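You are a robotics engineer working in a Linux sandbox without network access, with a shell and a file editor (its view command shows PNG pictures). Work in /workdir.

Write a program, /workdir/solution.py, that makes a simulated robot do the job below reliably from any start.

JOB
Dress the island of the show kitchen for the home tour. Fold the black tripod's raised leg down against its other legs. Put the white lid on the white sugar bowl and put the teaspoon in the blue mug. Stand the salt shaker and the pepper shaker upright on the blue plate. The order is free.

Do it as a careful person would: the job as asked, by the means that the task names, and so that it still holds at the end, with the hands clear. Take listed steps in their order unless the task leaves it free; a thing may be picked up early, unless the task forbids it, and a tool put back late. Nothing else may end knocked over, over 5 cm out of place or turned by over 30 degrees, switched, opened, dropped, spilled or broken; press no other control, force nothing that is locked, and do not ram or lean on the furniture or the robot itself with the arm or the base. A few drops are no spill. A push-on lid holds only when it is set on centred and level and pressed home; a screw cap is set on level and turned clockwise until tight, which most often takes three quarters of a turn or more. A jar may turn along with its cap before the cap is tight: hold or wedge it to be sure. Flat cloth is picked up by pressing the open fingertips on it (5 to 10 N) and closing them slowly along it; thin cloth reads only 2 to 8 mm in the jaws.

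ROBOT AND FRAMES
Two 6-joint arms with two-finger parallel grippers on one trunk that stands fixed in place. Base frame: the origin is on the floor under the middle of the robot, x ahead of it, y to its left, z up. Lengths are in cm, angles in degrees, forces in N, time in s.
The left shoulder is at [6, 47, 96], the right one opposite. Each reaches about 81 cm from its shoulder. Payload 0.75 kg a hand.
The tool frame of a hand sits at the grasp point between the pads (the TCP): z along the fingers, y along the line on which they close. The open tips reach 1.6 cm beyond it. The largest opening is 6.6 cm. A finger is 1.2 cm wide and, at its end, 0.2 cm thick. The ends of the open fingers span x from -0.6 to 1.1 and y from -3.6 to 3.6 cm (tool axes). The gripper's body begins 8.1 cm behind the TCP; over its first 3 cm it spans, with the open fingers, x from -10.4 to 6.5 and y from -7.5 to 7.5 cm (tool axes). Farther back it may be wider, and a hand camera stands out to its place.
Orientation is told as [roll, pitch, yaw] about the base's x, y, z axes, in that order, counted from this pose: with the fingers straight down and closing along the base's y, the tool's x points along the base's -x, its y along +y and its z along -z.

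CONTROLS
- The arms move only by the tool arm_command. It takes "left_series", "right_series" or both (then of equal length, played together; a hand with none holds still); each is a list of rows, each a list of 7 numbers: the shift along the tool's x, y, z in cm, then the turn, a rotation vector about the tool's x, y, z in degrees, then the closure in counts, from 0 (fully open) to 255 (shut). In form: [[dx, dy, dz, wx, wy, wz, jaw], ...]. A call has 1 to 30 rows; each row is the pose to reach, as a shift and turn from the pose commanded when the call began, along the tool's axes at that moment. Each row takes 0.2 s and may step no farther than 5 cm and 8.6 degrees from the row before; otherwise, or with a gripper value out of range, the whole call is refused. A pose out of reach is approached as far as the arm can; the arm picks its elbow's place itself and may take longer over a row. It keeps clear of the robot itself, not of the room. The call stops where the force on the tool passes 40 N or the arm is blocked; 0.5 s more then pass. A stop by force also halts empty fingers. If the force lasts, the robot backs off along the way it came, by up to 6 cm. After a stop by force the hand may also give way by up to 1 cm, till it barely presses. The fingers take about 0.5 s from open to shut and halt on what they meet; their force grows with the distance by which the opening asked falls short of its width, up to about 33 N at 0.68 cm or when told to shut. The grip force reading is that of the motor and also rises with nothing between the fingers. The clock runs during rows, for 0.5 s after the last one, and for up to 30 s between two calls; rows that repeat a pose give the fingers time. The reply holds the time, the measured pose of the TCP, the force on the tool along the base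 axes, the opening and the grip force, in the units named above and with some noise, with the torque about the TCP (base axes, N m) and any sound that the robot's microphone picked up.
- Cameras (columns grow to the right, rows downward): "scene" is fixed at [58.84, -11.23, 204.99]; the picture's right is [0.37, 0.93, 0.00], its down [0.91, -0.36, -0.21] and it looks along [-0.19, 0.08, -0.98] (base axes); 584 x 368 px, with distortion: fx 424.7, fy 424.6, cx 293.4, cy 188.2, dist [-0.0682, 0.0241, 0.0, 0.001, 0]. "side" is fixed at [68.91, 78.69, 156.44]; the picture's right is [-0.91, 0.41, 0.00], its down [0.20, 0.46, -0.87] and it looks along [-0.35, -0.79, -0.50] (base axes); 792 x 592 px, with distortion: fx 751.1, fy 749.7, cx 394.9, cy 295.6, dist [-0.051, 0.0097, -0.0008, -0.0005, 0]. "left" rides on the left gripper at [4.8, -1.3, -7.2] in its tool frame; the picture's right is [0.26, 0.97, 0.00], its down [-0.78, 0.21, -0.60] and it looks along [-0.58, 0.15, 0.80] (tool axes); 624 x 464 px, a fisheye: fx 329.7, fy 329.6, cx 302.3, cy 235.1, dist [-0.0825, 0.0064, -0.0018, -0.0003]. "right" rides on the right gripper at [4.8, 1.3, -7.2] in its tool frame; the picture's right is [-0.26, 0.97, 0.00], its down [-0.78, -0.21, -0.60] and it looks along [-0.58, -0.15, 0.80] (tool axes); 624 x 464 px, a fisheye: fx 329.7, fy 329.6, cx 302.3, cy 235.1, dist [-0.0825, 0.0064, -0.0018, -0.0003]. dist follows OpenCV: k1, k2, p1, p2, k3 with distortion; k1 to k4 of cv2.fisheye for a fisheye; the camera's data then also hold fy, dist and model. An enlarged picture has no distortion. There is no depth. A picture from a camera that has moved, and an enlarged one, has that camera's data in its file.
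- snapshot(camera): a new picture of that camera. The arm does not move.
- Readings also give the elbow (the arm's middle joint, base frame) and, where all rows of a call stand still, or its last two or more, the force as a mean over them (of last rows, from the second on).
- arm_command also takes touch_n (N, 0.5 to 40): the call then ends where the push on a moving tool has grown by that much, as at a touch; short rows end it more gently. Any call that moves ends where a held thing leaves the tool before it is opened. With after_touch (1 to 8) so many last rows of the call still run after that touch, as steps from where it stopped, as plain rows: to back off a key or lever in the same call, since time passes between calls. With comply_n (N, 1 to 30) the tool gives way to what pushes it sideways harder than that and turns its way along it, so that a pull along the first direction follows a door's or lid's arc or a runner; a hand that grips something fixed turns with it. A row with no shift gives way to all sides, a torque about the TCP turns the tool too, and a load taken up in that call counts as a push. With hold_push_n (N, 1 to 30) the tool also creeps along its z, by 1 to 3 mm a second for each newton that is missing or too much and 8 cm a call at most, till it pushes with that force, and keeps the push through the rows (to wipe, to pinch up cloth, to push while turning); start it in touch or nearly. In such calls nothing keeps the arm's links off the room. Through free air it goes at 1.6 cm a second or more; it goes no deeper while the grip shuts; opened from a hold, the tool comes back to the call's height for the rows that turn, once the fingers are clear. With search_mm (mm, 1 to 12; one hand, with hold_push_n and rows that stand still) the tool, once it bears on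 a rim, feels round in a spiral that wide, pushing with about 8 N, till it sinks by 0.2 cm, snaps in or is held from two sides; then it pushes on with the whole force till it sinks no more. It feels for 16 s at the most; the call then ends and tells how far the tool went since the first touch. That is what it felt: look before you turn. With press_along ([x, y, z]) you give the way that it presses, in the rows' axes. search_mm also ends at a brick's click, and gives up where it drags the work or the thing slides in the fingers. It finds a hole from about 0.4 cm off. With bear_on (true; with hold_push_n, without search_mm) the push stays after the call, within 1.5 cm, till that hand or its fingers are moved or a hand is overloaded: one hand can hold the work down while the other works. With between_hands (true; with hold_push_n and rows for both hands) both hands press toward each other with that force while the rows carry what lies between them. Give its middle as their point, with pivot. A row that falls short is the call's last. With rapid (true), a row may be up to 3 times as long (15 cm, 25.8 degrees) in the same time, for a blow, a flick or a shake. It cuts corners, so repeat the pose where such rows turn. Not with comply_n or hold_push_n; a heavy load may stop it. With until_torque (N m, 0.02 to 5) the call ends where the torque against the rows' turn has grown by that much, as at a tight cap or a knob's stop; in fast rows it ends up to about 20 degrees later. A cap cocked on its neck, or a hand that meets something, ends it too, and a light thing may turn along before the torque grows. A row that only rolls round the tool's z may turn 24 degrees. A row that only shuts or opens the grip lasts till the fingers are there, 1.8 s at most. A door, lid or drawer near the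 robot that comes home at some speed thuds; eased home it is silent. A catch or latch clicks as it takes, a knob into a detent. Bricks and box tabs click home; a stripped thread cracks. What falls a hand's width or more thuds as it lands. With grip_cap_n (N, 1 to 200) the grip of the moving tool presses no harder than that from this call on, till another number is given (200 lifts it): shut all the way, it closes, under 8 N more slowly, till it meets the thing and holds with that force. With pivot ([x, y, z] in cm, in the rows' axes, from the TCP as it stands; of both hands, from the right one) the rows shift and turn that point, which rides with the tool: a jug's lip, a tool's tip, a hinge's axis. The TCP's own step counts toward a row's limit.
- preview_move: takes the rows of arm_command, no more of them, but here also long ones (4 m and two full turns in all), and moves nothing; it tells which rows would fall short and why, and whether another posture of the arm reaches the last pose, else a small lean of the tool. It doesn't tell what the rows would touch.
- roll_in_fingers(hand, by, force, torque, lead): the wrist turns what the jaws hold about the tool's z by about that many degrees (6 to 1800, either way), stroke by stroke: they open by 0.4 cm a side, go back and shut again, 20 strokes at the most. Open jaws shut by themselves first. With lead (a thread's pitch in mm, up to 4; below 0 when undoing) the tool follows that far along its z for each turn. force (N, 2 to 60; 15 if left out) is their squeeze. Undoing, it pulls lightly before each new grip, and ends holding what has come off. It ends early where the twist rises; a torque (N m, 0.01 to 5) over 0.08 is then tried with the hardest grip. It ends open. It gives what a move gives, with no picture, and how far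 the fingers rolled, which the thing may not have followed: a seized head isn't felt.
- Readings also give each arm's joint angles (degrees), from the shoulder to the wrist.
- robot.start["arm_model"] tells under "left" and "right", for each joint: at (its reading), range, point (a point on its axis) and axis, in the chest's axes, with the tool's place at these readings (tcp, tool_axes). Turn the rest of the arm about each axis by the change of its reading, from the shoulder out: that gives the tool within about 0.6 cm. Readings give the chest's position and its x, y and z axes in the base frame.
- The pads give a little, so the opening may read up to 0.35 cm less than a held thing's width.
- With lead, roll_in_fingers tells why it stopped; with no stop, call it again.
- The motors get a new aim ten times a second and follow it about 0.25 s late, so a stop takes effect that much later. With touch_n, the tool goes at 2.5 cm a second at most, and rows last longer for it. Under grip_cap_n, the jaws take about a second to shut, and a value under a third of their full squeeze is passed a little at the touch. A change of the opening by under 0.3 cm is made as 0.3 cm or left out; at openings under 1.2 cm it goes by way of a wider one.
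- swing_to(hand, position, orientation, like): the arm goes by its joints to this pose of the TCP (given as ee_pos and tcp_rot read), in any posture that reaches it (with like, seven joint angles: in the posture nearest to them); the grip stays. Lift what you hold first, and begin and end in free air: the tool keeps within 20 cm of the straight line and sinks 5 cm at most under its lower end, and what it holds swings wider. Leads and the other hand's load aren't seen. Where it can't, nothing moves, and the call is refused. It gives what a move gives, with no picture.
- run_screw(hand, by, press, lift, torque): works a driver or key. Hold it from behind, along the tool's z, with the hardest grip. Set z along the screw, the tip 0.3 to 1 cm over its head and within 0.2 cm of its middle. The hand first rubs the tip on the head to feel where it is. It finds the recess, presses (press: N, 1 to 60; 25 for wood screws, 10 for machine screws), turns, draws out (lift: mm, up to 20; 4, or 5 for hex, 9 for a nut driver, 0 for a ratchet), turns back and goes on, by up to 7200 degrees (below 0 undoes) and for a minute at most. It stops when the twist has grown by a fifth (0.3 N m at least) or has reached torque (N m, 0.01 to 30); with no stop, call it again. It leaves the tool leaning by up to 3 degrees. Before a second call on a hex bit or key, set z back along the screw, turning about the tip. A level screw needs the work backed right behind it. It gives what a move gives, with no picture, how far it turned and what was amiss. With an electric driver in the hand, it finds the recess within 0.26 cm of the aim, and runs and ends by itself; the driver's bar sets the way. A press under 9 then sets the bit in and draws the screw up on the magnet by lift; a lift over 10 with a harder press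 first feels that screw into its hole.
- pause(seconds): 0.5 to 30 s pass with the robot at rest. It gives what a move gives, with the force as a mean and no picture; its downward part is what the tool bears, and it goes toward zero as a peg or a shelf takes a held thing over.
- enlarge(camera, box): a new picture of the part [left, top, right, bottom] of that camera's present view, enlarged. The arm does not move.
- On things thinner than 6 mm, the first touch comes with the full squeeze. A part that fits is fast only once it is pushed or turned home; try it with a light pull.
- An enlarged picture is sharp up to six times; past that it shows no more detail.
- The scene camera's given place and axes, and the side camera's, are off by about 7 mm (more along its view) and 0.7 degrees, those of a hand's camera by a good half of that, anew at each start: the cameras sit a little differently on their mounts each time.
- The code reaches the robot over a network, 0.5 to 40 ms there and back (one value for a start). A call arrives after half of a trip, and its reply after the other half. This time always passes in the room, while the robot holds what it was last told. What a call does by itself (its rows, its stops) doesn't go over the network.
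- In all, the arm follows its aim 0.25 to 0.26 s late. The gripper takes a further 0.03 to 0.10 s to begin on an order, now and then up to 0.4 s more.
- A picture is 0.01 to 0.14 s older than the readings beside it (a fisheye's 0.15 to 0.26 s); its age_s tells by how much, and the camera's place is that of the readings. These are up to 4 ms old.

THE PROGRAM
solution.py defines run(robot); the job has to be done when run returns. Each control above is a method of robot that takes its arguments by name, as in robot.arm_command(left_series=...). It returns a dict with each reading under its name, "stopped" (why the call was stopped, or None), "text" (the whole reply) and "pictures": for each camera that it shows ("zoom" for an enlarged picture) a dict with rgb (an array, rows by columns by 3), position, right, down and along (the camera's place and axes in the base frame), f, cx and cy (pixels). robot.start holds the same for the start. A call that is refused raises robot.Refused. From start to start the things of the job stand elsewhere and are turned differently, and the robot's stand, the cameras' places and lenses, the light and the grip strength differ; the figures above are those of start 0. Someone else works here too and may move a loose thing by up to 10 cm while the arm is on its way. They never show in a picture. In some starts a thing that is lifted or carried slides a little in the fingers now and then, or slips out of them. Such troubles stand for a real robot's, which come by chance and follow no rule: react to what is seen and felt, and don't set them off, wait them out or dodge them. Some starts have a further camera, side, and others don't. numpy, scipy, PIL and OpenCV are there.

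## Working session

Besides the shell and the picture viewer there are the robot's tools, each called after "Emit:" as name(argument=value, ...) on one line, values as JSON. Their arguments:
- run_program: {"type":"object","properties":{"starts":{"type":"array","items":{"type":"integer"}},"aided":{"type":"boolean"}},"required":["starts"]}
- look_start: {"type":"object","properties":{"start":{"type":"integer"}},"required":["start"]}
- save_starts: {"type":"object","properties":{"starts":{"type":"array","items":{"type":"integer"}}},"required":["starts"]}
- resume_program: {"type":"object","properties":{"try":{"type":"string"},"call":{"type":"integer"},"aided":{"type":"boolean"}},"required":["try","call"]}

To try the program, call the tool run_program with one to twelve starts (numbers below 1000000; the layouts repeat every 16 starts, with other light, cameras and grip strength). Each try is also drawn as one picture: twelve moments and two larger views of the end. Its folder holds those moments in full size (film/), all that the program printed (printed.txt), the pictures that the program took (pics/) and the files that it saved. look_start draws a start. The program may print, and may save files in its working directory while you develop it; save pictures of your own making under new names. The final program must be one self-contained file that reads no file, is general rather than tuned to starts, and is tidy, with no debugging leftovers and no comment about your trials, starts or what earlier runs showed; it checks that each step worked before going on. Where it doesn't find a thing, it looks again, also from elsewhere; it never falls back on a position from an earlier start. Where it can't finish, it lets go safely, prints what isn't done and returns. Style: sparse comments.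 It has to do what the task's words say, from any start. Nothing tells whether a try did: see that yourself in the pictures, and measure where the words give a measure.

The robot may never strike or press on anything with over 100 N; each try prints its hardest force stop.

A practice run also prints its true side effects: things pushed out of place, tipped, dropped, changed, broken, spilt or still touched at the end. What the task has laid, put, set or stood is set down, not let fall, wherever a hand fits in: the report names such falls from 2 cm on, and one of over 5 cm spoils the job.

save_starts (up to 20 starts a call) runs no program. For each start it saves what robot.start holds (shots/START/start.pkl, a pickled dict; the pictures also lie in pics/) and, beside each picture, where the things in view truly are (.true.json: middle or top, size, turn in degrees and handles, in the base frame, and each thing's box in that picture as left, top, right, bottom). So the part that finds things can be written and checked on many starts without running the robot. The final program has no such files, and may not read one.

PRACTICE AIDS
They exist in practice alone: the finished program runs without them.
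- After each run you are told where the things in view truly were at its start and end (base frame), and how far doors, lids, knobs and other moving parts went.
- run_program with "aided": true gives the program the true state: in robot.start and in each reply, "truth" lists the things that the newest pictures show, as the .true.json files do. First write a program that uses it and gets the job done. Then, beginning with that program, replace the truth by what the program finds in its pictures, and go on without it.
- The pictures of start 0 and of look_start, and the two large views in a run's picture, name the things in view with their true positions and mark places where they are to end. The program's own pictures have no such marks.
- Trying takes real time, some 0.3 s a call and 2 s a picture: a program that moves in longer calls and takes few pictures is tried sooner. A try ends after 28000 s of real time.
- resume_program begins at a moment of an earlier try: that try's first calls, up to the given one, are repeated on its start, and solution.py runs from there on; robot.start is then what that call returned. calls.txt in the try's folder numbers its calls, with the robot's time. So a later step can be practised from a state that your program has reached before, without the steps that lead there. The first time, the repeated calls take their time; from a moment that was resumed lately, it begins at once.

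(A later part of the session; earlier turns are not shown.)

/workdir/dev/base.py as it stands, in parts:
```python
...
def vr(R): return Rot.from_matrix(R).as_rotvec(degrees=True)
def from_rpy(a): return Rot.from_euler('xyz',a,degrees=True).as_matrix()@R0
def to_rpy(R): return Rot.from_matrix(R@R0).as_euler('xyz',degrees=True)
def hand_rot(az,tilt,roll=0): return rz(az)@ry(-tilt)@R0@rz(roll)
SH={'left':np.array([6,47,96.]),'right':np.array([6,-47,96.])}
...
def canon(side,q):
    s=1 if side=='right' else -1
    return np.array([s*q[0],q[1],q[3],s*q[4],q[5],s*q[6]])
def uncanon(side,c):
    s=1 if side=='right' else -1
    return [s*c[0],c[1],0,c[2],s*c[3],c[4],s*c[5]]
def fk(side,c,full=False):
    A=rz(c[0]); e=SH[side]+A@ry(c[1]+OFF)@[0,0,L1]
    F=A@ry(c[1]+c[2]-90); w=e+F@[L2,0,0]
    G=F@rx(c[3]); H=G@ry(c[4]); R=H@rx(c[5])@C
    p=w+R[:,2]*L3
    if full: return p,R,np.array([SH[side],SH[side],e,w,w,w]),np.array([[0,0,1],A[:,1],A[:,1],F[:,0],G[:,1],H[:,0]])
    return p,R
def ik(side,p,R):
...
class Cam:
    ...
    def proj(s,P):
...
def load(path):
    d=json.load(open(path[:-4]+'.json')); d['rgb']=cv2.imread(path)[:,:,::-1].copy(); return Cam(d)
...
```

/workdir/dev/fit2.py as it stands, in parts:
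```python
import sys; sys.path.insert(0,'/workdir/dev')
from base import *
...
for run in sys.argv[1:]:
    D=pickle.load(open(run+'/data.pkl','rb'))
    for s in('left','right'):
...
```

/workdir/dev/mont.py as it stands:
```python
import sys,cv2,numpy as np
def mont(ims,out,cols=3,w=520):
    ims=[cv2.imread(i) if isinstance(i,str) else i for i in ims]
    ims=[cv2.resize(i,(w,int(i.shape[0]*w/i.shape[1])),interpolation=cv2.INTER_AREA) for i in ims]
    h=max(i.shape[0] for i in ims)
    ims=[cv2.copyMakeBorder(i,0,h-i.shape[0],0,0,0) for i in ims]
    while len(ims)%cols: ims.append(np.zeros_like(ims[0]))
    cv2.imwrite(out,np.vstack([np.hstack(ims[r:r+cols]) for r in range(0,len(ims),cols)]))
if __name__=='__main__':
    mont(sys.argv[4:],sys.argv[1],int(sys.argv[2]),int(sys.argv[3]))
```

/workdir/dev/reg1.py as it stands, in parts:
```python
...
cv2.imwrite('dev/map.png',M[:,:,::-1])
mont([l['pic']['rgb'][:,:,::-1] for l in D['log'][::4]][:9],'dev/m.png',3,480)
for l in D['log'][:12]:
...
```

Emit:
run_program(starts=[0], aided=true)

```text
start 0: the program ran to its end; ended at 112 s after 71 calls; force stops 0; side effects: none; picture: runs/005_start0/film.png
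truly, at the start (base frame, cm): third tripod leg middle [38.1, -17.3, 102.1], turned to 45.0 degrees (shut 0.0, open 52.0); sugar bowl lid middle [36.6, -29.8, 93.3], turned 167.0 degrees; sugar bowl middle [54.8, -27.6, 94.7], turned 173.0 degrees; teaspoon middle [42.0, -42.8, 92.2], turned -65.0 degrees; mug blue top [53.1, -45.0, 92.2], turned -94.0 degrees; pepper shaker middle [38.8, 6.7, 95.9], turned -53.0 degrees; side plate top [65.4, 3.2, 92.1], turned 18.0 degrees; salt shaker middle [47.6, 23.3, 95.9], turned -103.0 degrees; second tripod leg middle [35.8, -17.8, 92.8], turned to 2.2 degrees (shut 0.0, open 52.0); first tripod leg middle [35.4, -13.5, 93.0], turned to 7.7 degrees (shut 0.0, open 52.0); phone tripod middle [54.1, -14.0, 94.8], turned 97.0 degrees; tripod extension middle [59.0, -13.5, 95.1], slid to 0.0 (shut 0.0, open 15.0); mug middle [53.0, -46.8, 96.2], turned -94.0 degrees
truly, at the end (base frame, cm): third tripod leg middle [38.1, -17.3, 102.1], turned to 45.0 degrees (shut 0.0, open 52.0); sugar bowl lid middle [36.6, -29.8, 93.3], turned 167.0 degrees; sugar bowl middle [54.8, -27.6, 94.7], turned 173.0 degrees; teaspoon middle [42.0, -42.8, 92.2], turned -65.0 degrees; mug blue top [53.1, -45.0, 92.2], turned -94.0 degrees; pepper shaker middle [38.8, 6.7, 95.9], turned -53.0 degrees; side plate top [65.4, 3.2, 92.1], turned 18.0 degrees; salt shaker middle [47.6, 23.3, 95.9], turned -103.0 degrees; side plate middle [65.4, 3.2, 92.5], turned 18.0 degrees; tripod thumb screw middle [67.7, -9.6, 95.6], turned to 0.0 degrees (shut 0.0, open 120.0); phone clamp jaw middle [71.3, -12.0, 99.1], slid to -0.0 (shut 0.0, open 2.8); tripod head middle [70.3, -12.2, 94.7], turned to 85.0 degrees (shut 0.0, open 85.0); second tripod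 leg middle [35.8, -17.8, 92.8], turned to 2.2 degrees (shut 0.0, open 52.0); tripod extension middle [59.0, -13.5, 95.1], slid to 0.0 (shut 0.0, open 15.0); first tripod leg middle [35.4, -13.5, 93.0], turned to 7.7 degrees (shut 0.0, open 52.0); phone tripod middle [54.1, -14.0, 94.8], turned 97.0 degrees
truly, parts that move: third tripod leg turns from 0 (shut) to 52 (open) degrees: 45 at the start, 45 to 45 on the way, 45 at the end; second tripod leg turns from 0 (shut) to 52 (open) degrees: 2.2 at the start, 2.2 to 2.2 on the way, 2.2 at the end; first tripod leg turns from 0 (shut) to 52 (open) degrees: 7.7 at the start, 7.7 to 7.7 on the way, 7.7 at the end; tripod extension slides from 0 (shut) to 150 (open) mm: 0 at the start, 0 to 0 on the way, 0 at the end; tripod thumb screw turns from 0 (shut) to 120 (open) degrees: 0 at the start, 0 to 0 on the way, 0 at the end; phone clamp jaw slides from 0 (shut) to 28 (open) mm: -0 at the start, -0 to -0 on the way, -0 at the end; tripod head turns from 0 (shut) to 85 (open) degrees: 85 at the start, 85 to 85 on the way, 85 at the end
 None
to [ 68.   12.3 103.3] err [ 0.04 -0.05 -0.36] later [ 0.05  0.   -0.35] rot [ 0.06  0.31 -0.17] dq [-0.1  -0.32  0.08  0.55 -0.07 -0.53] dir [ 1. -1.  1. -1. -1.  1.] [ 29.8 -17.5   4. ] None
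to [ 68.   12.  103.3] err [-0.06  0.14 -0.34] later [-0.03  0.1   0.01] rot [ 0.24  0.09 -0.05] dq [-0.06  0.12 -0.08 -0.   -0.24 -0.19] dir [-1.  1. -1.  1.  1. -1.] [-11.8   6.7  -2.9] None
to [ 68.   12.  103.8] err [-0.08  0.11 -0.25] later [-0.08  0.09 -0.2 ] rot [ 0.24  0.21 -0.03] dq [-0.03  0.17 -0.52 -0.01  0.05 -0.11] dir [-1.  1. -1.  1.  1. -1.] [-23.1  14.8  -7.9] None
to [ 68.  12. 108.] err [-0.12  0.09  0.23] later [-0.11  0.08  0.22] rot [-0.1  -0.17 -0.2 ] dq [-0.08  0.57 -0.73  0.38  0.36 -0.44] dir [-0.  1. -1.  1.  1. -1.] [-29.4  16.8 -10. ] None
to [ 63.  12. 108.] err [ 0.12  0.05 -0.4 ] later [ 0.07  0.06 -0.44] rot [ 0.14 -0.08  0.05] dq [-0.05 -0.1  -0.68 -0.26  0.77  0.11] dir [-1. -1.  1.  1. -1. -1.] [ 25.1 -15.4   5.7] None
to [ 63.  17. 106.] err [ 0.04 -0.03 -0.1 ] later [ 0.01  0.   -0.11] rot [-0.09  0.05 -0.17] dq [-0.09 -0.06 -0.12  0.72  0.14 -0.72] dir [ 1. -1.  1. -1. -1.  1.] [ 22.5 -12.7   3.5] None
to [ 68.  12. 105.] err [-0.12  0.1   0.31] later [-0.08  0.05  0.36] rot [-0.01 -0.34 -0.15] dq [-0.02  0.45 -0.29  0.11  0.14 -0.31] dir [-1.  1. -1.  1.  1. -1.] [-27.   16.   -8.3] None
after 10 s [-0.08 -0.08  0.41]
to [ 68.  12. 102.] err [-0.12 -0.06  3.37] later [-0.07 -0.1   4.05] rot [-0.16 -0.37 -0.12] dq [ 0.1   0.29  6.99 -0.26 -6.88  0.24] dir [ 1.  1.  1. -1. -1.  1.] [-23.4  12.9  -9. ] stopped in row 1 (left hand): the force on the tool changed by as much as was asked; the commanded pose now lies on the row's line, as far along as the tool got
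clock: 110.8
left_ee_pos: [67.93, 11.9, 106.05]
left_tcp_rot: [0.1, -58.4, -30.2]
left_contact_force: [-28.6, 15.7, -8.9]
left_mean force: [-26.66, 15.49, -8.75]
left_moment: [-0.21, -0.39, 0.01]
left_finger_gap: 6.6
left_grasp_force: 0.0
left_joint angles: [29.4, 41.2, 0.0, 45.1, 1.1, 35.4, -1.4]
left_elbow: [27.08, 35.09, 114.62]
right_ee_pos: [27.65, -22.18, 119.76]
right_tcp_rot: [-0.3, 0.1, 0.1]
right_contact_force: [0.6, 0.0, 0.0]
right_mean force: [-0.12, 0.05, 0.13]
right_moment: [-0.01, -0.01, 0.0]
right_finger_gap: 6.6
right_grasp_force: 0.0
right_joint angles: [49.0, 0.9, 0.0, 61.6, -0.1, 117.8, 48.7]
right_elbow: [10.2, -42.1, 125.9]
chest position: [0.01, -0.01, 96.01]
chest axes: [[1.0, 0.0, 0.0], [0.0, 1.0, 0.0], [0.0, 0.0, 1.0]]
[ 67.93  11.89 106.07]
```

```bash
cd /workdir; cat runs/005_start0/printed.txt; cat > dev/hand.py <<'E'
import sys; sys.path.insert(0,'/workdir/dev')
from base import *
from mont import mont
shots,log=pickle.load(open(sys.argv[1]+'/data.pkl','rb')); ims=[]
for name,jaw,p,R,z in shots:
    c=Cam(z); a=R[:,0] if name=='y' else R[:,1]
    U,V=np.meshgrid(np.arange(-13,13,.04),np.arange(-26,4,.04)); uv=c.proj(p+U[...,None]*a+V[...,None]*R[:,2]).astype(np.float32)
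    im=cv2.remap(c.rgb,uv[...,0],uv[...,1],cv2.INTER_LINEAR)[:,:,::-1]; im=((im/255.)**.55*255).astype(np.uint8).copy()
    for u in range(-12,13,2):
        x=int((u+13)/.04); im[::4,x]=(0,255,255); cv2.putText(im,str(u),(x-8,745),0,.45,(0,255,0),1)
    for v in range(-24,4,2):
        y=int((v+26)/.04); im[y,::4]=(0,255,255); cv2.putText(im,str(v),(0,y),0,.45,(0,255,0),1)
    ims.append(im)
mont(ims,'dev/m.png',2,650)
E
python3 dev/hand.py runs/005_start0
```

```text
y [-35.25   9.45  69.49  40.64 102.66   2.15]
x [-35.25   9.45  69.49  40.64 102.66 -87.85]
x [-35.25   9.45  69.49  40.64 102.66 -87.85]
-x [-35.25   9.45  69.49  40.64 102.66  92.15]
to [ 45.  40. 112.] err [-0.09 -0.02 -0.18] later [ 0.02 -0.01 -0.13] rot [-0.06  0.21  0.08] dq [-0.04 -0.13 -0.06  0.09 -0.    0.06] dir [ 1.  1. -1. -1. -1.  1.] [-16.    1.9 -10.1] None
to [ 45.  40. 108.] err [ 0.1  -0.02  0.02] later [ 0.07 -0.02  0.  ] rot [-0.08  0.12  0.08] dq [-0.03 -0.21  0.26  0.09 -0.15  0.05] dir [ 0. -1.  1. -0. -1.  0.] [18.6 -1.6  8.8] None
to [ 45.   40.  107.5] err [ 0.07 -0.07  0.1 ] later [ 0.06 -0.06  0.01] rot [ 0.02  0.1  -0.2 ] dq [ 0.06 -0.2   0.27  0.03 -0.17 -0.14] dir [-1. -1.  1.  1. -1.  1.] [17.4 -3.6  8.3] None
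to [ 45.   40.  107.3] err [ 0.04 -0.04  0.03] later [ 0.02 -0.02  0.01] rot [ 0.02  0.1  -0.  ] dq [ 0.03 -0.11  0.17 -0.   -0.15  0.03] dir [ 1. -1.  1.  1. -1. -1.] [16.6 -4.1  8.2] None
to [ 45.3  40.  107.3] err [ 0.04 -0.07 -0.16] later [ 0.09 -0.06 -0.12] rot [-0.19  0.03  0.07] dq [-0.03 -0.18 -0.01  0.19  0.19  0.04] dir [ 1.  1. -1. -0. -1.  1.] [-15.6   1.6  -8.7] None
to [ 45.   40.  107.3] err [ 0.05 -0.02  0.03] later [-0.04 -0.04  0.01] rot [-0.08  0.12  0.08] dq [ 0.03 -0.    0.04  0.08 -0.13  0.11] dir [-1. -1.  1.  1.  1. -1.] [16.5 -1.6  5.5] None
to [ 45.   40.3 107.3] err [0.01 0.01 0.01] later [-0.01  0.03  0.  ] rot [0.02 0.1  0.1 ] dq [-0.03 -0.04  0.06 -0.01 -0.12  0.07] dir [ 1. -1.  1. -0. -1.  1.] [16.3 -3.9  7.2] None
to [ 45.   40.  107.3] err [ 0.08  0.02 -0.09] later [ 0.11  0.   -0.09] rot [ 0.27 -0.15  0.15] dq [ 0.14 -0.14 -0.02 -0.35  0.25  0.29] dir [-1.  1. -1.  1. -1. -1.] [-11.6   3.4  -4.7] None
to [ 45.   40.  107.8] err [-0.03  0.01 -0.16] later [-0.03  0.01 -0.08] rot [-0.19  0.03  0.17] dq [-0.1   0.07 -0.24  0.18  0.17  0.08] dir [ 1. -1. -1. -1.  1.  1.] [-0.9 -0.4 -9.5] None
to [ 45.  40. 112.] err [ 0.08 -0.01 -0.23] later [ 0.1  -0.01 -0.19] rot [-0.03  0.41 -0.02] dq [-0.07 -0.41  0.18  0.11 -0.17 -0.06] dir [-0.  1. -1.  0.  1. -0.] [-16.6   2.3 -12.2] None
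to [ 40.  40. 112.] err [0.   0.04 0.14] later [-0.05  0.03  0.11] rot [-0.15 -0.28 -0.02] dq [-0.09  0.27 -0.11  0.11  0.14 -0.09] dir [-1. -1.  1.  1. -1. -1.] [14.9 -1.9 10.4] None
to [ 40.  45. 110.] err [ 0.03 -0.02  0.18] later [ 0.01 -0.01  0.15] rot [-0.25 -0.26 -0.04] dq [-0.14  0.13  0.12  0.26  0.02 -0.15] dir [ 1. -1.  1. -1. -1.  1.] [15.4 -1.8  9.6] None
to [ 45.  40. 109.] err [-0.11  0.1  -0.21] later [ 0.    0.02 -0.22] rot [0.25 0.26 0.03] dq [ 0.08 -0.16 -0.19 -0.21  0.05  0.1 ] dir [-1.  1. -1.  1. -0. -1.] [-14.2   3.8  -8.3] None
after 10 s [ 0.16 -0.06 -0.11]
to [ 68.  12. 108.] err [-0.1   0.01  0.23] later [-0.05  0.01  0.27] rot [ 0.04 -0.25  0.05] dq [ 0.06  0.21  0.02 -0.28 -0.03  0.15] dir [ 1.  1. -1. -1.  1.  1.] [-30.4  15.9 -10.8] None
to [ 68.  12. 104.] err [ 0.09 -0.16 -0.43] later [ 0.11 -0.13 -0.51] rot [-0.04  0.25 -0.05] dq [ 0.02 -0.61  0.25  0.23  0.16 -0.08] dir [ 0. -0.  1. -1. -1.  1.] [ 22.7 -13.4   5. ] None
to [ 68.   12.  103.5] err [ 0.08 -0.08 -0.39] later [ 0.07  0.01 -0.41] rot [0.15 0.15 0.18] dq [ 0.02 -0.3  -0.13 -0.39  0.23  0.4 ] dir [ 0. -1.  1.  1. -1. -1.] [ 31.5 -17.4   4.7] None
to [ 68.   12.  103.3] err [ 0.09  0.01 -0.22] later [ 0.06  0.01 -0.21] rot [0.   0.11 0.12] dq [-0.01 -0.21  0.03 -0.11  0.08  0.19] dir [ 0. -1.  1. -1. -1.  1.] [ 30.  -16.7   3.5] None
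to [ 68.3  12.  103.3] err [-0.09  0.    0.36] later [-0.04  0.02  0.36] rot [ 0.04 -0.14 -0.03] dq [ 0.01  0.21  0.26 -0.09 -0.36 -0.01] dir [ 1.  1. -1. -1.  1.  1.] [-28.5  13.9  -7.3] None
to [ 68.   12.  103.3] err [ 0.04  0.13 -0.39] later [-0.04  0.09 -0.35] rot [ 0.2   0.23 -0.02] dq [-0.06  0.05 -0.58  0.07  0.24 -0.15] dir [-1. -1.  1.  1. -1. -1.] [ 30.7 -16.    4.4] None
to [ 68.   12.3 103.3] err [ 0.04 -0.05 -0.36] later [ 0.05  0.   -0.35] rot [ 0.06  0.31 -0.17] dq [-0.1  -0.32  0.08  0.55 -0.07 -0.53] dir [ 1. -1.  1. -1. -1.  1.] [ 29.8 -17.5   4. ] None
to [ 68.   12.  103.3] err [-0.06  0.14 -0.34] later [-0.03  0.1   0.01] rot [ 0.24  0.09 -0.05] dq [-0.06  0.12 -0.08 -0.   -0.24 -0.19] dir [-1.  1. -1.  1.  1. -1.] [-11.8   6.7  -2.9] None
to [ 68.   12.  103.8] err [-0.08  0.11 -0.25] later [-0.08  0.09 -0.2 ] rot [ 0.24  0.21 -0.03] dq [-0.03  0.17 -0.52 -0.01  0.05 -0.11] dir [-1.  1. -1.  1.  1. -1.] [-23.1  14.8  -7.9] None
to [ 68.  12. 108.] err [-0.12  0.09  0.23] later [-0.11  0.08  0.22] rot [-0.1  -0.17 -0.2 ] dq [-0.08  0.57 -0.73  0.38  0.36 -0.44] dir [-0.  1. -1.  1.  1. -1.] [-29.4  16.8 -10. ] None
to [ 63.  12. 108.] err [ 0.12  0.05 -0.4 ] later [ 0.07  0.06 -0.44] rot [ 0.14 -0.08  0.05] dq [-0.05 -0.1  -0.68 -0.26  0.77  0.11] dir [-1. -1.  1.  1. -1. -1.] [ 25.1 -15.4   5.7] None
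to [ 63.  17. 106.] err [ 0.04 -0.03 -0.1 ] later [ 0.01  0.   -0.11] rot [-0.09  0.05 -0.17] dq [-0.09 -0.06 -0.12  0.72  0.14 -0.72] dir [ 1. -1.  1. -1. -1.  1.] [ 22.5 -12.7   3.5] None
to [ 68.  12. 105.] err [-0.12  0.1   0.31] later [-0.08  0.05  0.36] rot [-0.01 -0.34 -0.15] dq [-0.02  0.45 -0.29  0.11  0.14 -0.31] dir [-1.  1. -1.  1.  1. -1.] [-27.   16.   -8.3] None
after 10 s [-0.08 -0.08  0.41]
to [ 68.  12. 102.] err [-0.12 -0.06  3.37] later [-0.07 -0.1   4.05] rot [-0.16 -0.37 -0.12] dq [ 0.1   0.29  6.99 -0.26 -6.88  0.24] dir [ 1.  1.  1. -1. -1.  1.] [-23.4  12.9  -9. ] stopped in row 1 (left hand): the force on the tool changed by as much as was asked; the commanded pose now lies on the row's line, as far along as the tool got
clock: 110.8
left_ee_pos: [67.93, 11.9, 106.05]
left_tcp_rot: [0.1, -58.4, -30.2]
left_contact_force: [-28.6, 15.7, -8.9]
left_mean force: [-26.66, 15.49, -8.75]
left_moment: [-0.21, -0.39, 0.01]
left_finger_gap: 6.6
left_grasp_force: 0.0
left_joint angles: [29.4, 41.2, 0.0, 45.1, 1.1, 35.4, -1.4]
left_elbow: [27.08, 35.09, 114.62]
right_ee_pos: [27.65, -22.18, 119.76]
right_tcp_rot: [-0.3, 0.1, 0.1]
right_contact_force: [0.6, 0.0, 0.0]
right_mean force: [-0.12, 0.05, 0.13]
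right_moment: [-0.01, -0.01, 0.0]
right_finger_gap: 6.6
right_grasp_force: 0.0
right_joint angles: [49.0, 0.9, 0.0, 61.6, -0.1, 117.8, 48.7]
right_elbow: [10.2, -42.1, 125.9]
chest position: [0.01, -0.01, 96.01]
chest axes: [[1.0, 0.0, 0.0], [0.0, 1.0, 0.0], [0.0, 0.0, 1.0]]
[ 67.93  11.89 106.07]
```

View /workdir/dev/m.png

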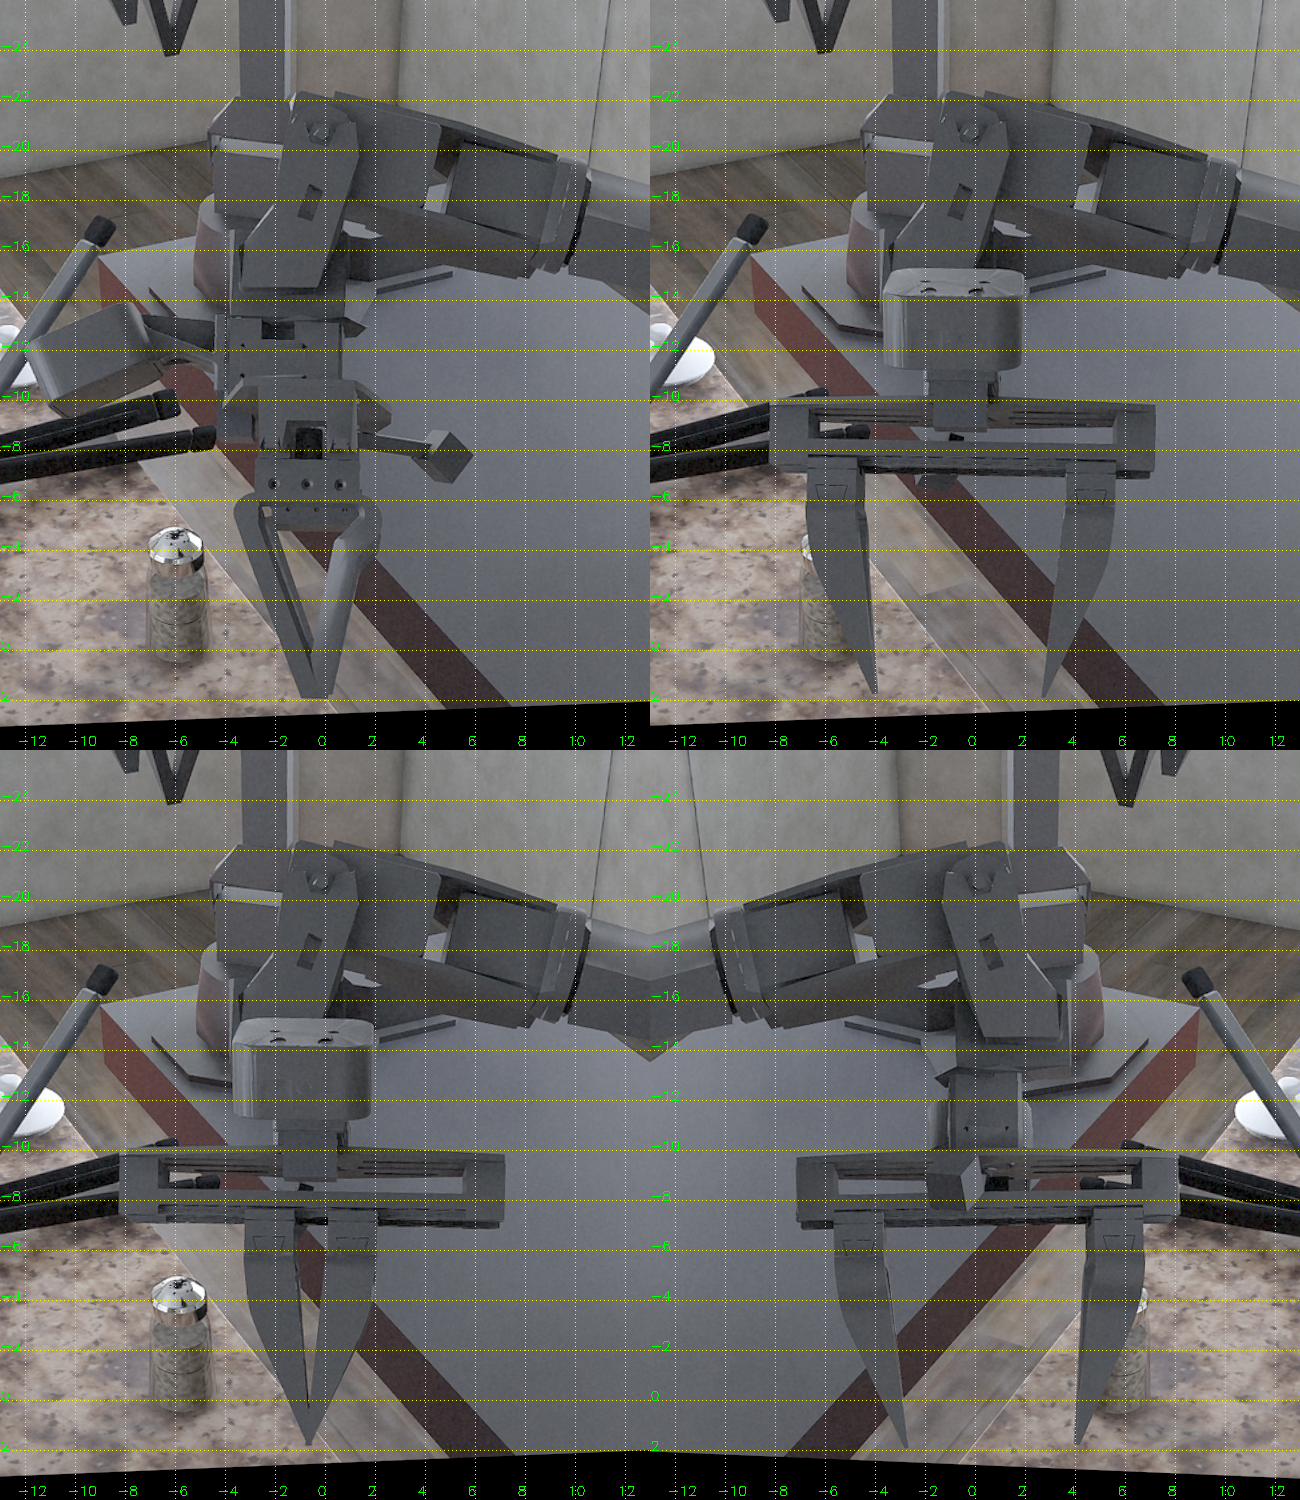

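```bash
cd /workdir; cat > solution.py <<'E'
import sys; sys.path.insert(0,'/workdir/dev')
from base import *
def torque(side,c):
    p,R,P,A=fk(side,c,True); w=P[3]; e=P[2]
    pts=[((SH[side]+e)/2,0.8,1),((e+w)/2,0.8,2),(w+R[:,2]*8,0.9,5)]
    return np.array([sum(m*A[j]@np.cross(x-P[j],[0,0,-9.81])/100 for x,m,k in pts if k>=j) for j in range(6)])
BAND=np.array([.16,.97,.4,.1,.22,.14]); SAG=np.array([0,.18,.095,.5,.3,0])
def run(robot):
    side='left'; log=[]; st={}; out=open('log.txt','w')
    def read(r):
        st['p']=np.array(r[side+'_ee_pos']); st['R']=from_rpy(r[side+'_tcp_rot']); q=canon(side,r[side+'_joint angles'])
        p,R,P,A=fk(side,q,True); J=np.r_[np.cross(A,p-P).T*np.pi/180/.015,A.T/.1,np.eye(6)/.08]
        st['q']=q+np.linalg.lstsq(J,np.r_[(st['p']-p)/.015,vr(st['R']@R.T)/.1,np.zeros(6)],rcond=None)[0]; st['r']=r
    def swing(c):
        p,R=fk(side,c); st['cmd']=(np.array(p,float),R)
        read(robot.swing_to(hand=side,position=list(map(float,p)),orientation=list(map(float,to_rpy(R))),like=list(map(float,uncanon(side,c)))))
        print('swing',st['r']['stopped'],file=out)
    def send(qs,jaw=0,**kw):
        p0,Rc=st['cmd']; rows=[]
        for q in qs:
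            p,R=fk(side,q); rows.append([*map(float,Rc.T@(p-p0)),*map(float,vr(Rc.T@R)),jaw])
        st['cmd']=(p,R); r=robot.arm_command(**{side+'_series':rows},**kw); read(r); return r
    for r,tilt,z in((35,10,112),(55,30,110),(68,60,106),(74,65,106),(74,60,104),(76,60,104)):
        c=ik(side,np.array([6+r,50,z]),hand_rot(2,tilt)); swing(c); print('==',r,tilt,c,torque(side,c),file=out); last=c
        for d,n in(([2,-3,3,2,-2,2],8),([-2,2,-2,-2,2,-2],10),([2,-3,3,2,-2,2],10),([-2,2,-2,-2,2,-2],3),([2,-3,-2,2,-2,2],10),([-2,1.5,2,-2,2,-2],10)):
            t=c+d; rr=send([last+(t-last)*k/n for k in range(1,n+1)]+[t]); q1=st['q']; read(robot.pause(seconds=1)); 
            print(np.sign(t-last).astype(int),n,'lag',t-q1,(t-st['q'])[1:3],'F',np.array(rr[side+'_contact_force']),rr['stopped'],file=out); last=t
            if rr['stopped']: swing(c); last=c
E
```

```text
(no output)
```

Emit:
run_program(starts=[0], aided=true)

```text
start 0: the program crashed; ended at 128 s after 70 calls; force stops 5, the hardest at 40 N; side effects: none; picture: runs/006_start0/film.png
truly, at the start (base frame, cm): third tripod leg middle [38.1, -17.3, 102.1], turned to 45.0 degrees (shut 0.0, open 52.0); sugar bowl lid middle [36.6, -29.8, 93.3], turned 167.0 degrees; sugar bowl middle [54.8, -27.6, 94.7], turned 173.0 degrees; teaspoon middle [42.0, -42.8, 92.2], turned -65.0 degrees; mug blue top [53.1, -45.0, 92.2], turned -94.0 degrees; pepper shaker middle [38.8, 6.7, 95.9], turned -53.0 degrees; side plate top [65.4, 3.2, 92.1], turned 18.0 degrees; salt shaker middle [47.6, 23.3, 95.9], turned -103.0 degrees; second tripod leg middle [35.8, -17.8, 92.8], turned to 2.2 degrees (shut 0.0, open 52.0); first tripod leg middle [35.4, -13.5, 93.0], turned to 7.7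 degrees (shut 0.0, open 52.0); phone tripod middle [54.1, -14.0, 94.8], turned 97.0 degrees; tripod extension middle [59.0, -13.5, 95.1], slid to 0.0 (shut 0.0, open 15.0); mug middle [53.0, -46.8, 96.2], turned -94.0 degrees
truly, at the end (base frame, cm): third tripod leg middle [38.1, -17.3, 102.1], turned to 45.0 degrees (shut 0.0, open 52.0); sugar bowl lid middle [36.6, -29.8, 93.3], turned 167.0 degrees; sugar bowl middle [54.8, -27.6, 94.7], turned 173.0 degrees; teaspoon middle [42.0, -42.8, 92.2], turned -65.0 degrees; mug blue top [53.1, -45.0, 92.2], turned -94.0 degrees; pepper shaker middle [38.8, 6.7, 95.9], turned -53.0 degrees; side plate top [65.4, 3.2, 92.1], turned 18.0 degrees; salt shaker middle [47.6, 23.3, 95.9], turned -103.0 degrees; second tripod leg middle [35.8, -17.8, 92.8], turned to 2.2 degrees (shut 0.0, open 52.0); first tripod leg middle [35.4, -13.5, 93.0], turned to 7.7 degrees (shut 0.0, open 52.0); phone tripod middle [54.1, -14.0, 94.8], turned 97.0 degrees; tripod extension middle [59.0, -13.5, 95.1], slid to 0.0 (shut 0.0, open 15.0); mug middle [53.0, -46.8, 96.2], turned -94.0 degrees
truly, parts that move: third tripod leg turns from 0 (shut) to 52 (open) degrees: 45 at the start, 45 to 45 on the way, 45 at the end; second tripod leg turns from 0 (shut) to 52 (open) degrees: 2.2 at the start, 2.2 to 2.2 on the way, 2.2 at the end; first tripod leg turns from 0 (shut) to 52 (open) degrees: 7.7 at the start, 7.7 to 7.7 on the way, 7.7 at the end; tripod extension slides from 0 (shut) to 150 (open) mm: 0 at the start, 0 to 0 on the way, 0 at the end
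Traceback (most recent call last):
  File "solution.py", line 24, in run
    c=ik(side,np.array([6+r,50,z]),hand_rot(2,tilt)); swing(c); print('==',r,tilt,c,torque(side,c),file=out); last=c
                                                      ~~~~~^^^
  File "solution.py", line 15, in swing
    p,R=fk(side,c); st['cmd']=(np.array(p,float),R)
        ~~^^^^^^^^
  File "/workdir/dev/base.py", line 23, in fk
    A=rz(c[0]); e=SH[side]+A@ry(c[1]+OFF)@[0,0,L1]
         ~^^^
TypeError: 'NoneType' object is not subscriptable
```

```bash
cd /workdir; cat runs/006_start0/log.txt
```

```text
swing None
== 35 10 [ 5.22 -7.26 87.31 -0.56 89.97  3.17] [ 0.    4.33  3.89  0.01  0.12 -0.  ]
[ 1 -1  1  1 -1  1] 8 lag [ 0.43 -1.74  0.24 -0.14 -0.52  0.38] [-1.7   0.15] F [16.4  0.   9.9] None
[-1  1 -1 -1  1 -1] 10 lag [-0.16 -0.13 -0.83 -0.22  0.06 -0.13] [-0.15 -0.72] F [-14.4   0.5 -10.5] None
[ 1 -1  1  1 -1  1] 10 lag [ 0.12 -1.53 -0.04  0.25 -0.23  0.08] [-1.51 -0.1 ] F [15.1  1.1  9.7] None
[-1  1 -1 -1  1 -1] 3 lag [-0.2  -0.02 -0.67 -0.17 -0.14 -0.24] [-0.03 -0.59] F [-13.9   1.  -11.4] None
[ 1 -1  0  1 -1  1] 10 lag [ 0.23 -1.53 -0.52  0.13 -0.02  0.08] [-1.49 -0.51] F [ 7.8 -0.4  2.9] None
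[-1  1  1 -1  1 -1] 10 lag [-0.28 -0.14  0.07 -0.06  0.17 -0.04] [-0.12 -0.05] F [3.6 2.3 5.9] None
swing None
== 55 30 [ 3.37 19.22 61.28 -0.73 69.51  1.44] [0.   7.32 4.13 0.01 0.35 0.  ]
[ 1 -1  1  1 -1  1] 8 lag [ 0.07 -2.54  0.17  0.17 -0.41 -0.03] [-2.47  0.09] F [26.4  1.9 10.2] None
[-1  1 -1 -1  1 -1] 10 lag [-0.15 -0.45 -0.81 -0.12  0.21 -0.03] [-0.46 -0.73] F [-23.4   0.  -12.1] None
[ 1 -1  1  1 -1  1] 10 lag [ 0.25 -2.36 -0.01  0.06 -0.29  0.36] [-2.34 -0.03] F [25.6  1.3  9.4] None
[-1  1 -1 -1  1 -1] 3 lag [-0.28 -0.13 -1.09 -0.14  0.13 -0.36] [-0.15 -1.  ] F [-24.1   0.8 -11.5] None
[ 1 -1  0  1 -1  1] 10 lag [ 0.12 -2.67 -0.08  0.16 -0.47 -0.04] [-2.6  -0.12] F [14.7  0.7  3.4] None
[-1  1  1 -1  1 -1] 10 lag [-0.17 -0.22 -0.15 -0.15  0.27 -0.31] [-0.25 -0.19] F [3.4 1.1 6.4] None
swing None
== 68 60 [ 2.71 31.74 62.82 -1.42 25.45  1.64] [ 0.    8.72  4.43  0.01  0.61 -0.  ]
[ 1 -1  1  1 -1  1] 8 lag [ 0.09 -2.84  0.12  0.6  -0.53 -0.46] [-2.8   0.06] F [27.9  0.7  2.6] None
[-1  1 -1 -1  1 -1] 10 lag [-0.22 -0.42 -0.77 -0.01 -0.22 -0.24] [-0.47 -0.63] F [-26.1   1.3  -6.8] None
[ 1 -1  1  1 -1  1] 10 lag [ 0.2  -2.76 -0.03  0.21 -0.56  0.17] [-2.7 -0.1] F [28.2  1.7  2.9] None
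[-1  1 -1 -1  1 -1] 3 lag [-0.07 -0.18 -1.1  -0.62 -0.07  0.43] [-0.21 -0.98] F [-27.5   0.3  -5.6] None
[ 1 -1  0  1 -1  1] 10 lag [ 0.25 -2.61 -0.8  -0.31 -0.16  0.64] [-2.54 -0.82] F [18.6  1.2 -0.2] None
[-1  1  1 -1  1 -1] 10 lag [-0.23 -0.53  0.63 -0.24 -0.45 -0.18] [-0.55  0.41] F [4.3 0.6 5.3] None
swing None
== 74 65 [ 2.43 47.11 38.31 -0.78 29.58  0.86] [ 0.    9.82  4.45  0.    0.64 -0.  ]
[ 1 -1  1  1 -1  1] 8 lag [ 0.21 -3.48  0.61  0.03 -0.71  0.29] [-3.48  0.69] F [11.6  0.9  2.6] stopped in row 9 (left hand): the force on the tool passed its limit at 40 N (the readings are from after the stop); the commanded pose is now the measured one
swing None
[-1  1 -1 -1  1 -1] 10 lag [-0.15 -0.55 -0.64 -0.08 -0.25 -0.02] [-0.57 -0.65] F [-5.2  0.2  1.3] None
[ 1 -1  1  1 -1  1] 10 lag [ 1.64 -5.17  2.17  1.62 -1.84  1.57] [-5.15  2.09] F [16.7  1.   5.2] stopped in row 8 (left hand): the force on the tool passed its limit at 40 N (the readings are from after the stop); the commanded pose is now the measured one
swing None
[-1  1 -1 -1  1 -1] 3 lag [-0.15 -0.75 -0.51 -0.38 -0.23  0.27] [-0.78 -0.43] F [-32.8   1.   -6.3] None
[ 1 -1  0  1 -1  1] 10 lag [ 0.17 -3.22 -0.13  0.12 -0.67  0.27] [-3.18 -0.1 ] F [23.2  0.3  1.1] None
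[-1  1  1 -1  1 -1] 10 lag [-0.18 -0.84  0.48 -0.06 -0.55 -0.02] [-0.98  0.51] F [-14.1  -0.3  -0.5] None
swing None
== 74 60 [ 2.42 50.56 32.66 -0.61 36.78  0.7 ] [ 0.    9.96  4.41  0.    0.61 -0.  ]
[ 1 -1  1  1 -1  1] 8 lag [ 0.18 -3.21 -0.07  0.11 -0.15  0.21] [-3.21  0.06] F [-0.9  0.5  0.6] stopped in row 9 (left hand): the force on the tool passed its limit at 40 N (the readings are from after the stop); the commanded pose is now the measured one
swing None
[-1  1 -1 -1  1 -1] 10 lag [-0.08 -0.8  -0.46  0.09 -0.14 -0.1 ] [-0.82 -0.45] F [7.7 0.  4.9] None
[ 1 -1  1  1 -1  1] 10 lag [ 2.27 -5.74  2.51  2.62 -2.35  2.03] [-5.74  2.51] F [21.9  2.3  5.9] stopped in row 6 (left hand): the force on the tool passed its limit at 40 N (the readings are from after the stop); the commanded pose is now the measured one
swing None
[-1  1 -1 -1  1 -1] 3 lag [-0.24 -0.78 -0.3  -0.21 -0.2  -0.4 ] [-0.8  -0.43] F [-15.3   0.1  -1. ] None
[ 1 -1  0  1 -1  1] 10 lag [ 1.24 -4.51 -0.48  1.3  -1.17  0.91] [-4.5  -0.57] F [22.3  1.4  7.3] stopped in row 9 (left hand): the force on the tool passed its limit at 40 N (the readings are from after the stop); the commanded pose is now the measured one
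swing None
[-1  1  1 -1  1 -1] 10 lag [-0.2  -0.8  -0.04 -0.17 -0.33 -0.16] [-0.85  0.03] F [-24.2   0.4  -2.7] None
```

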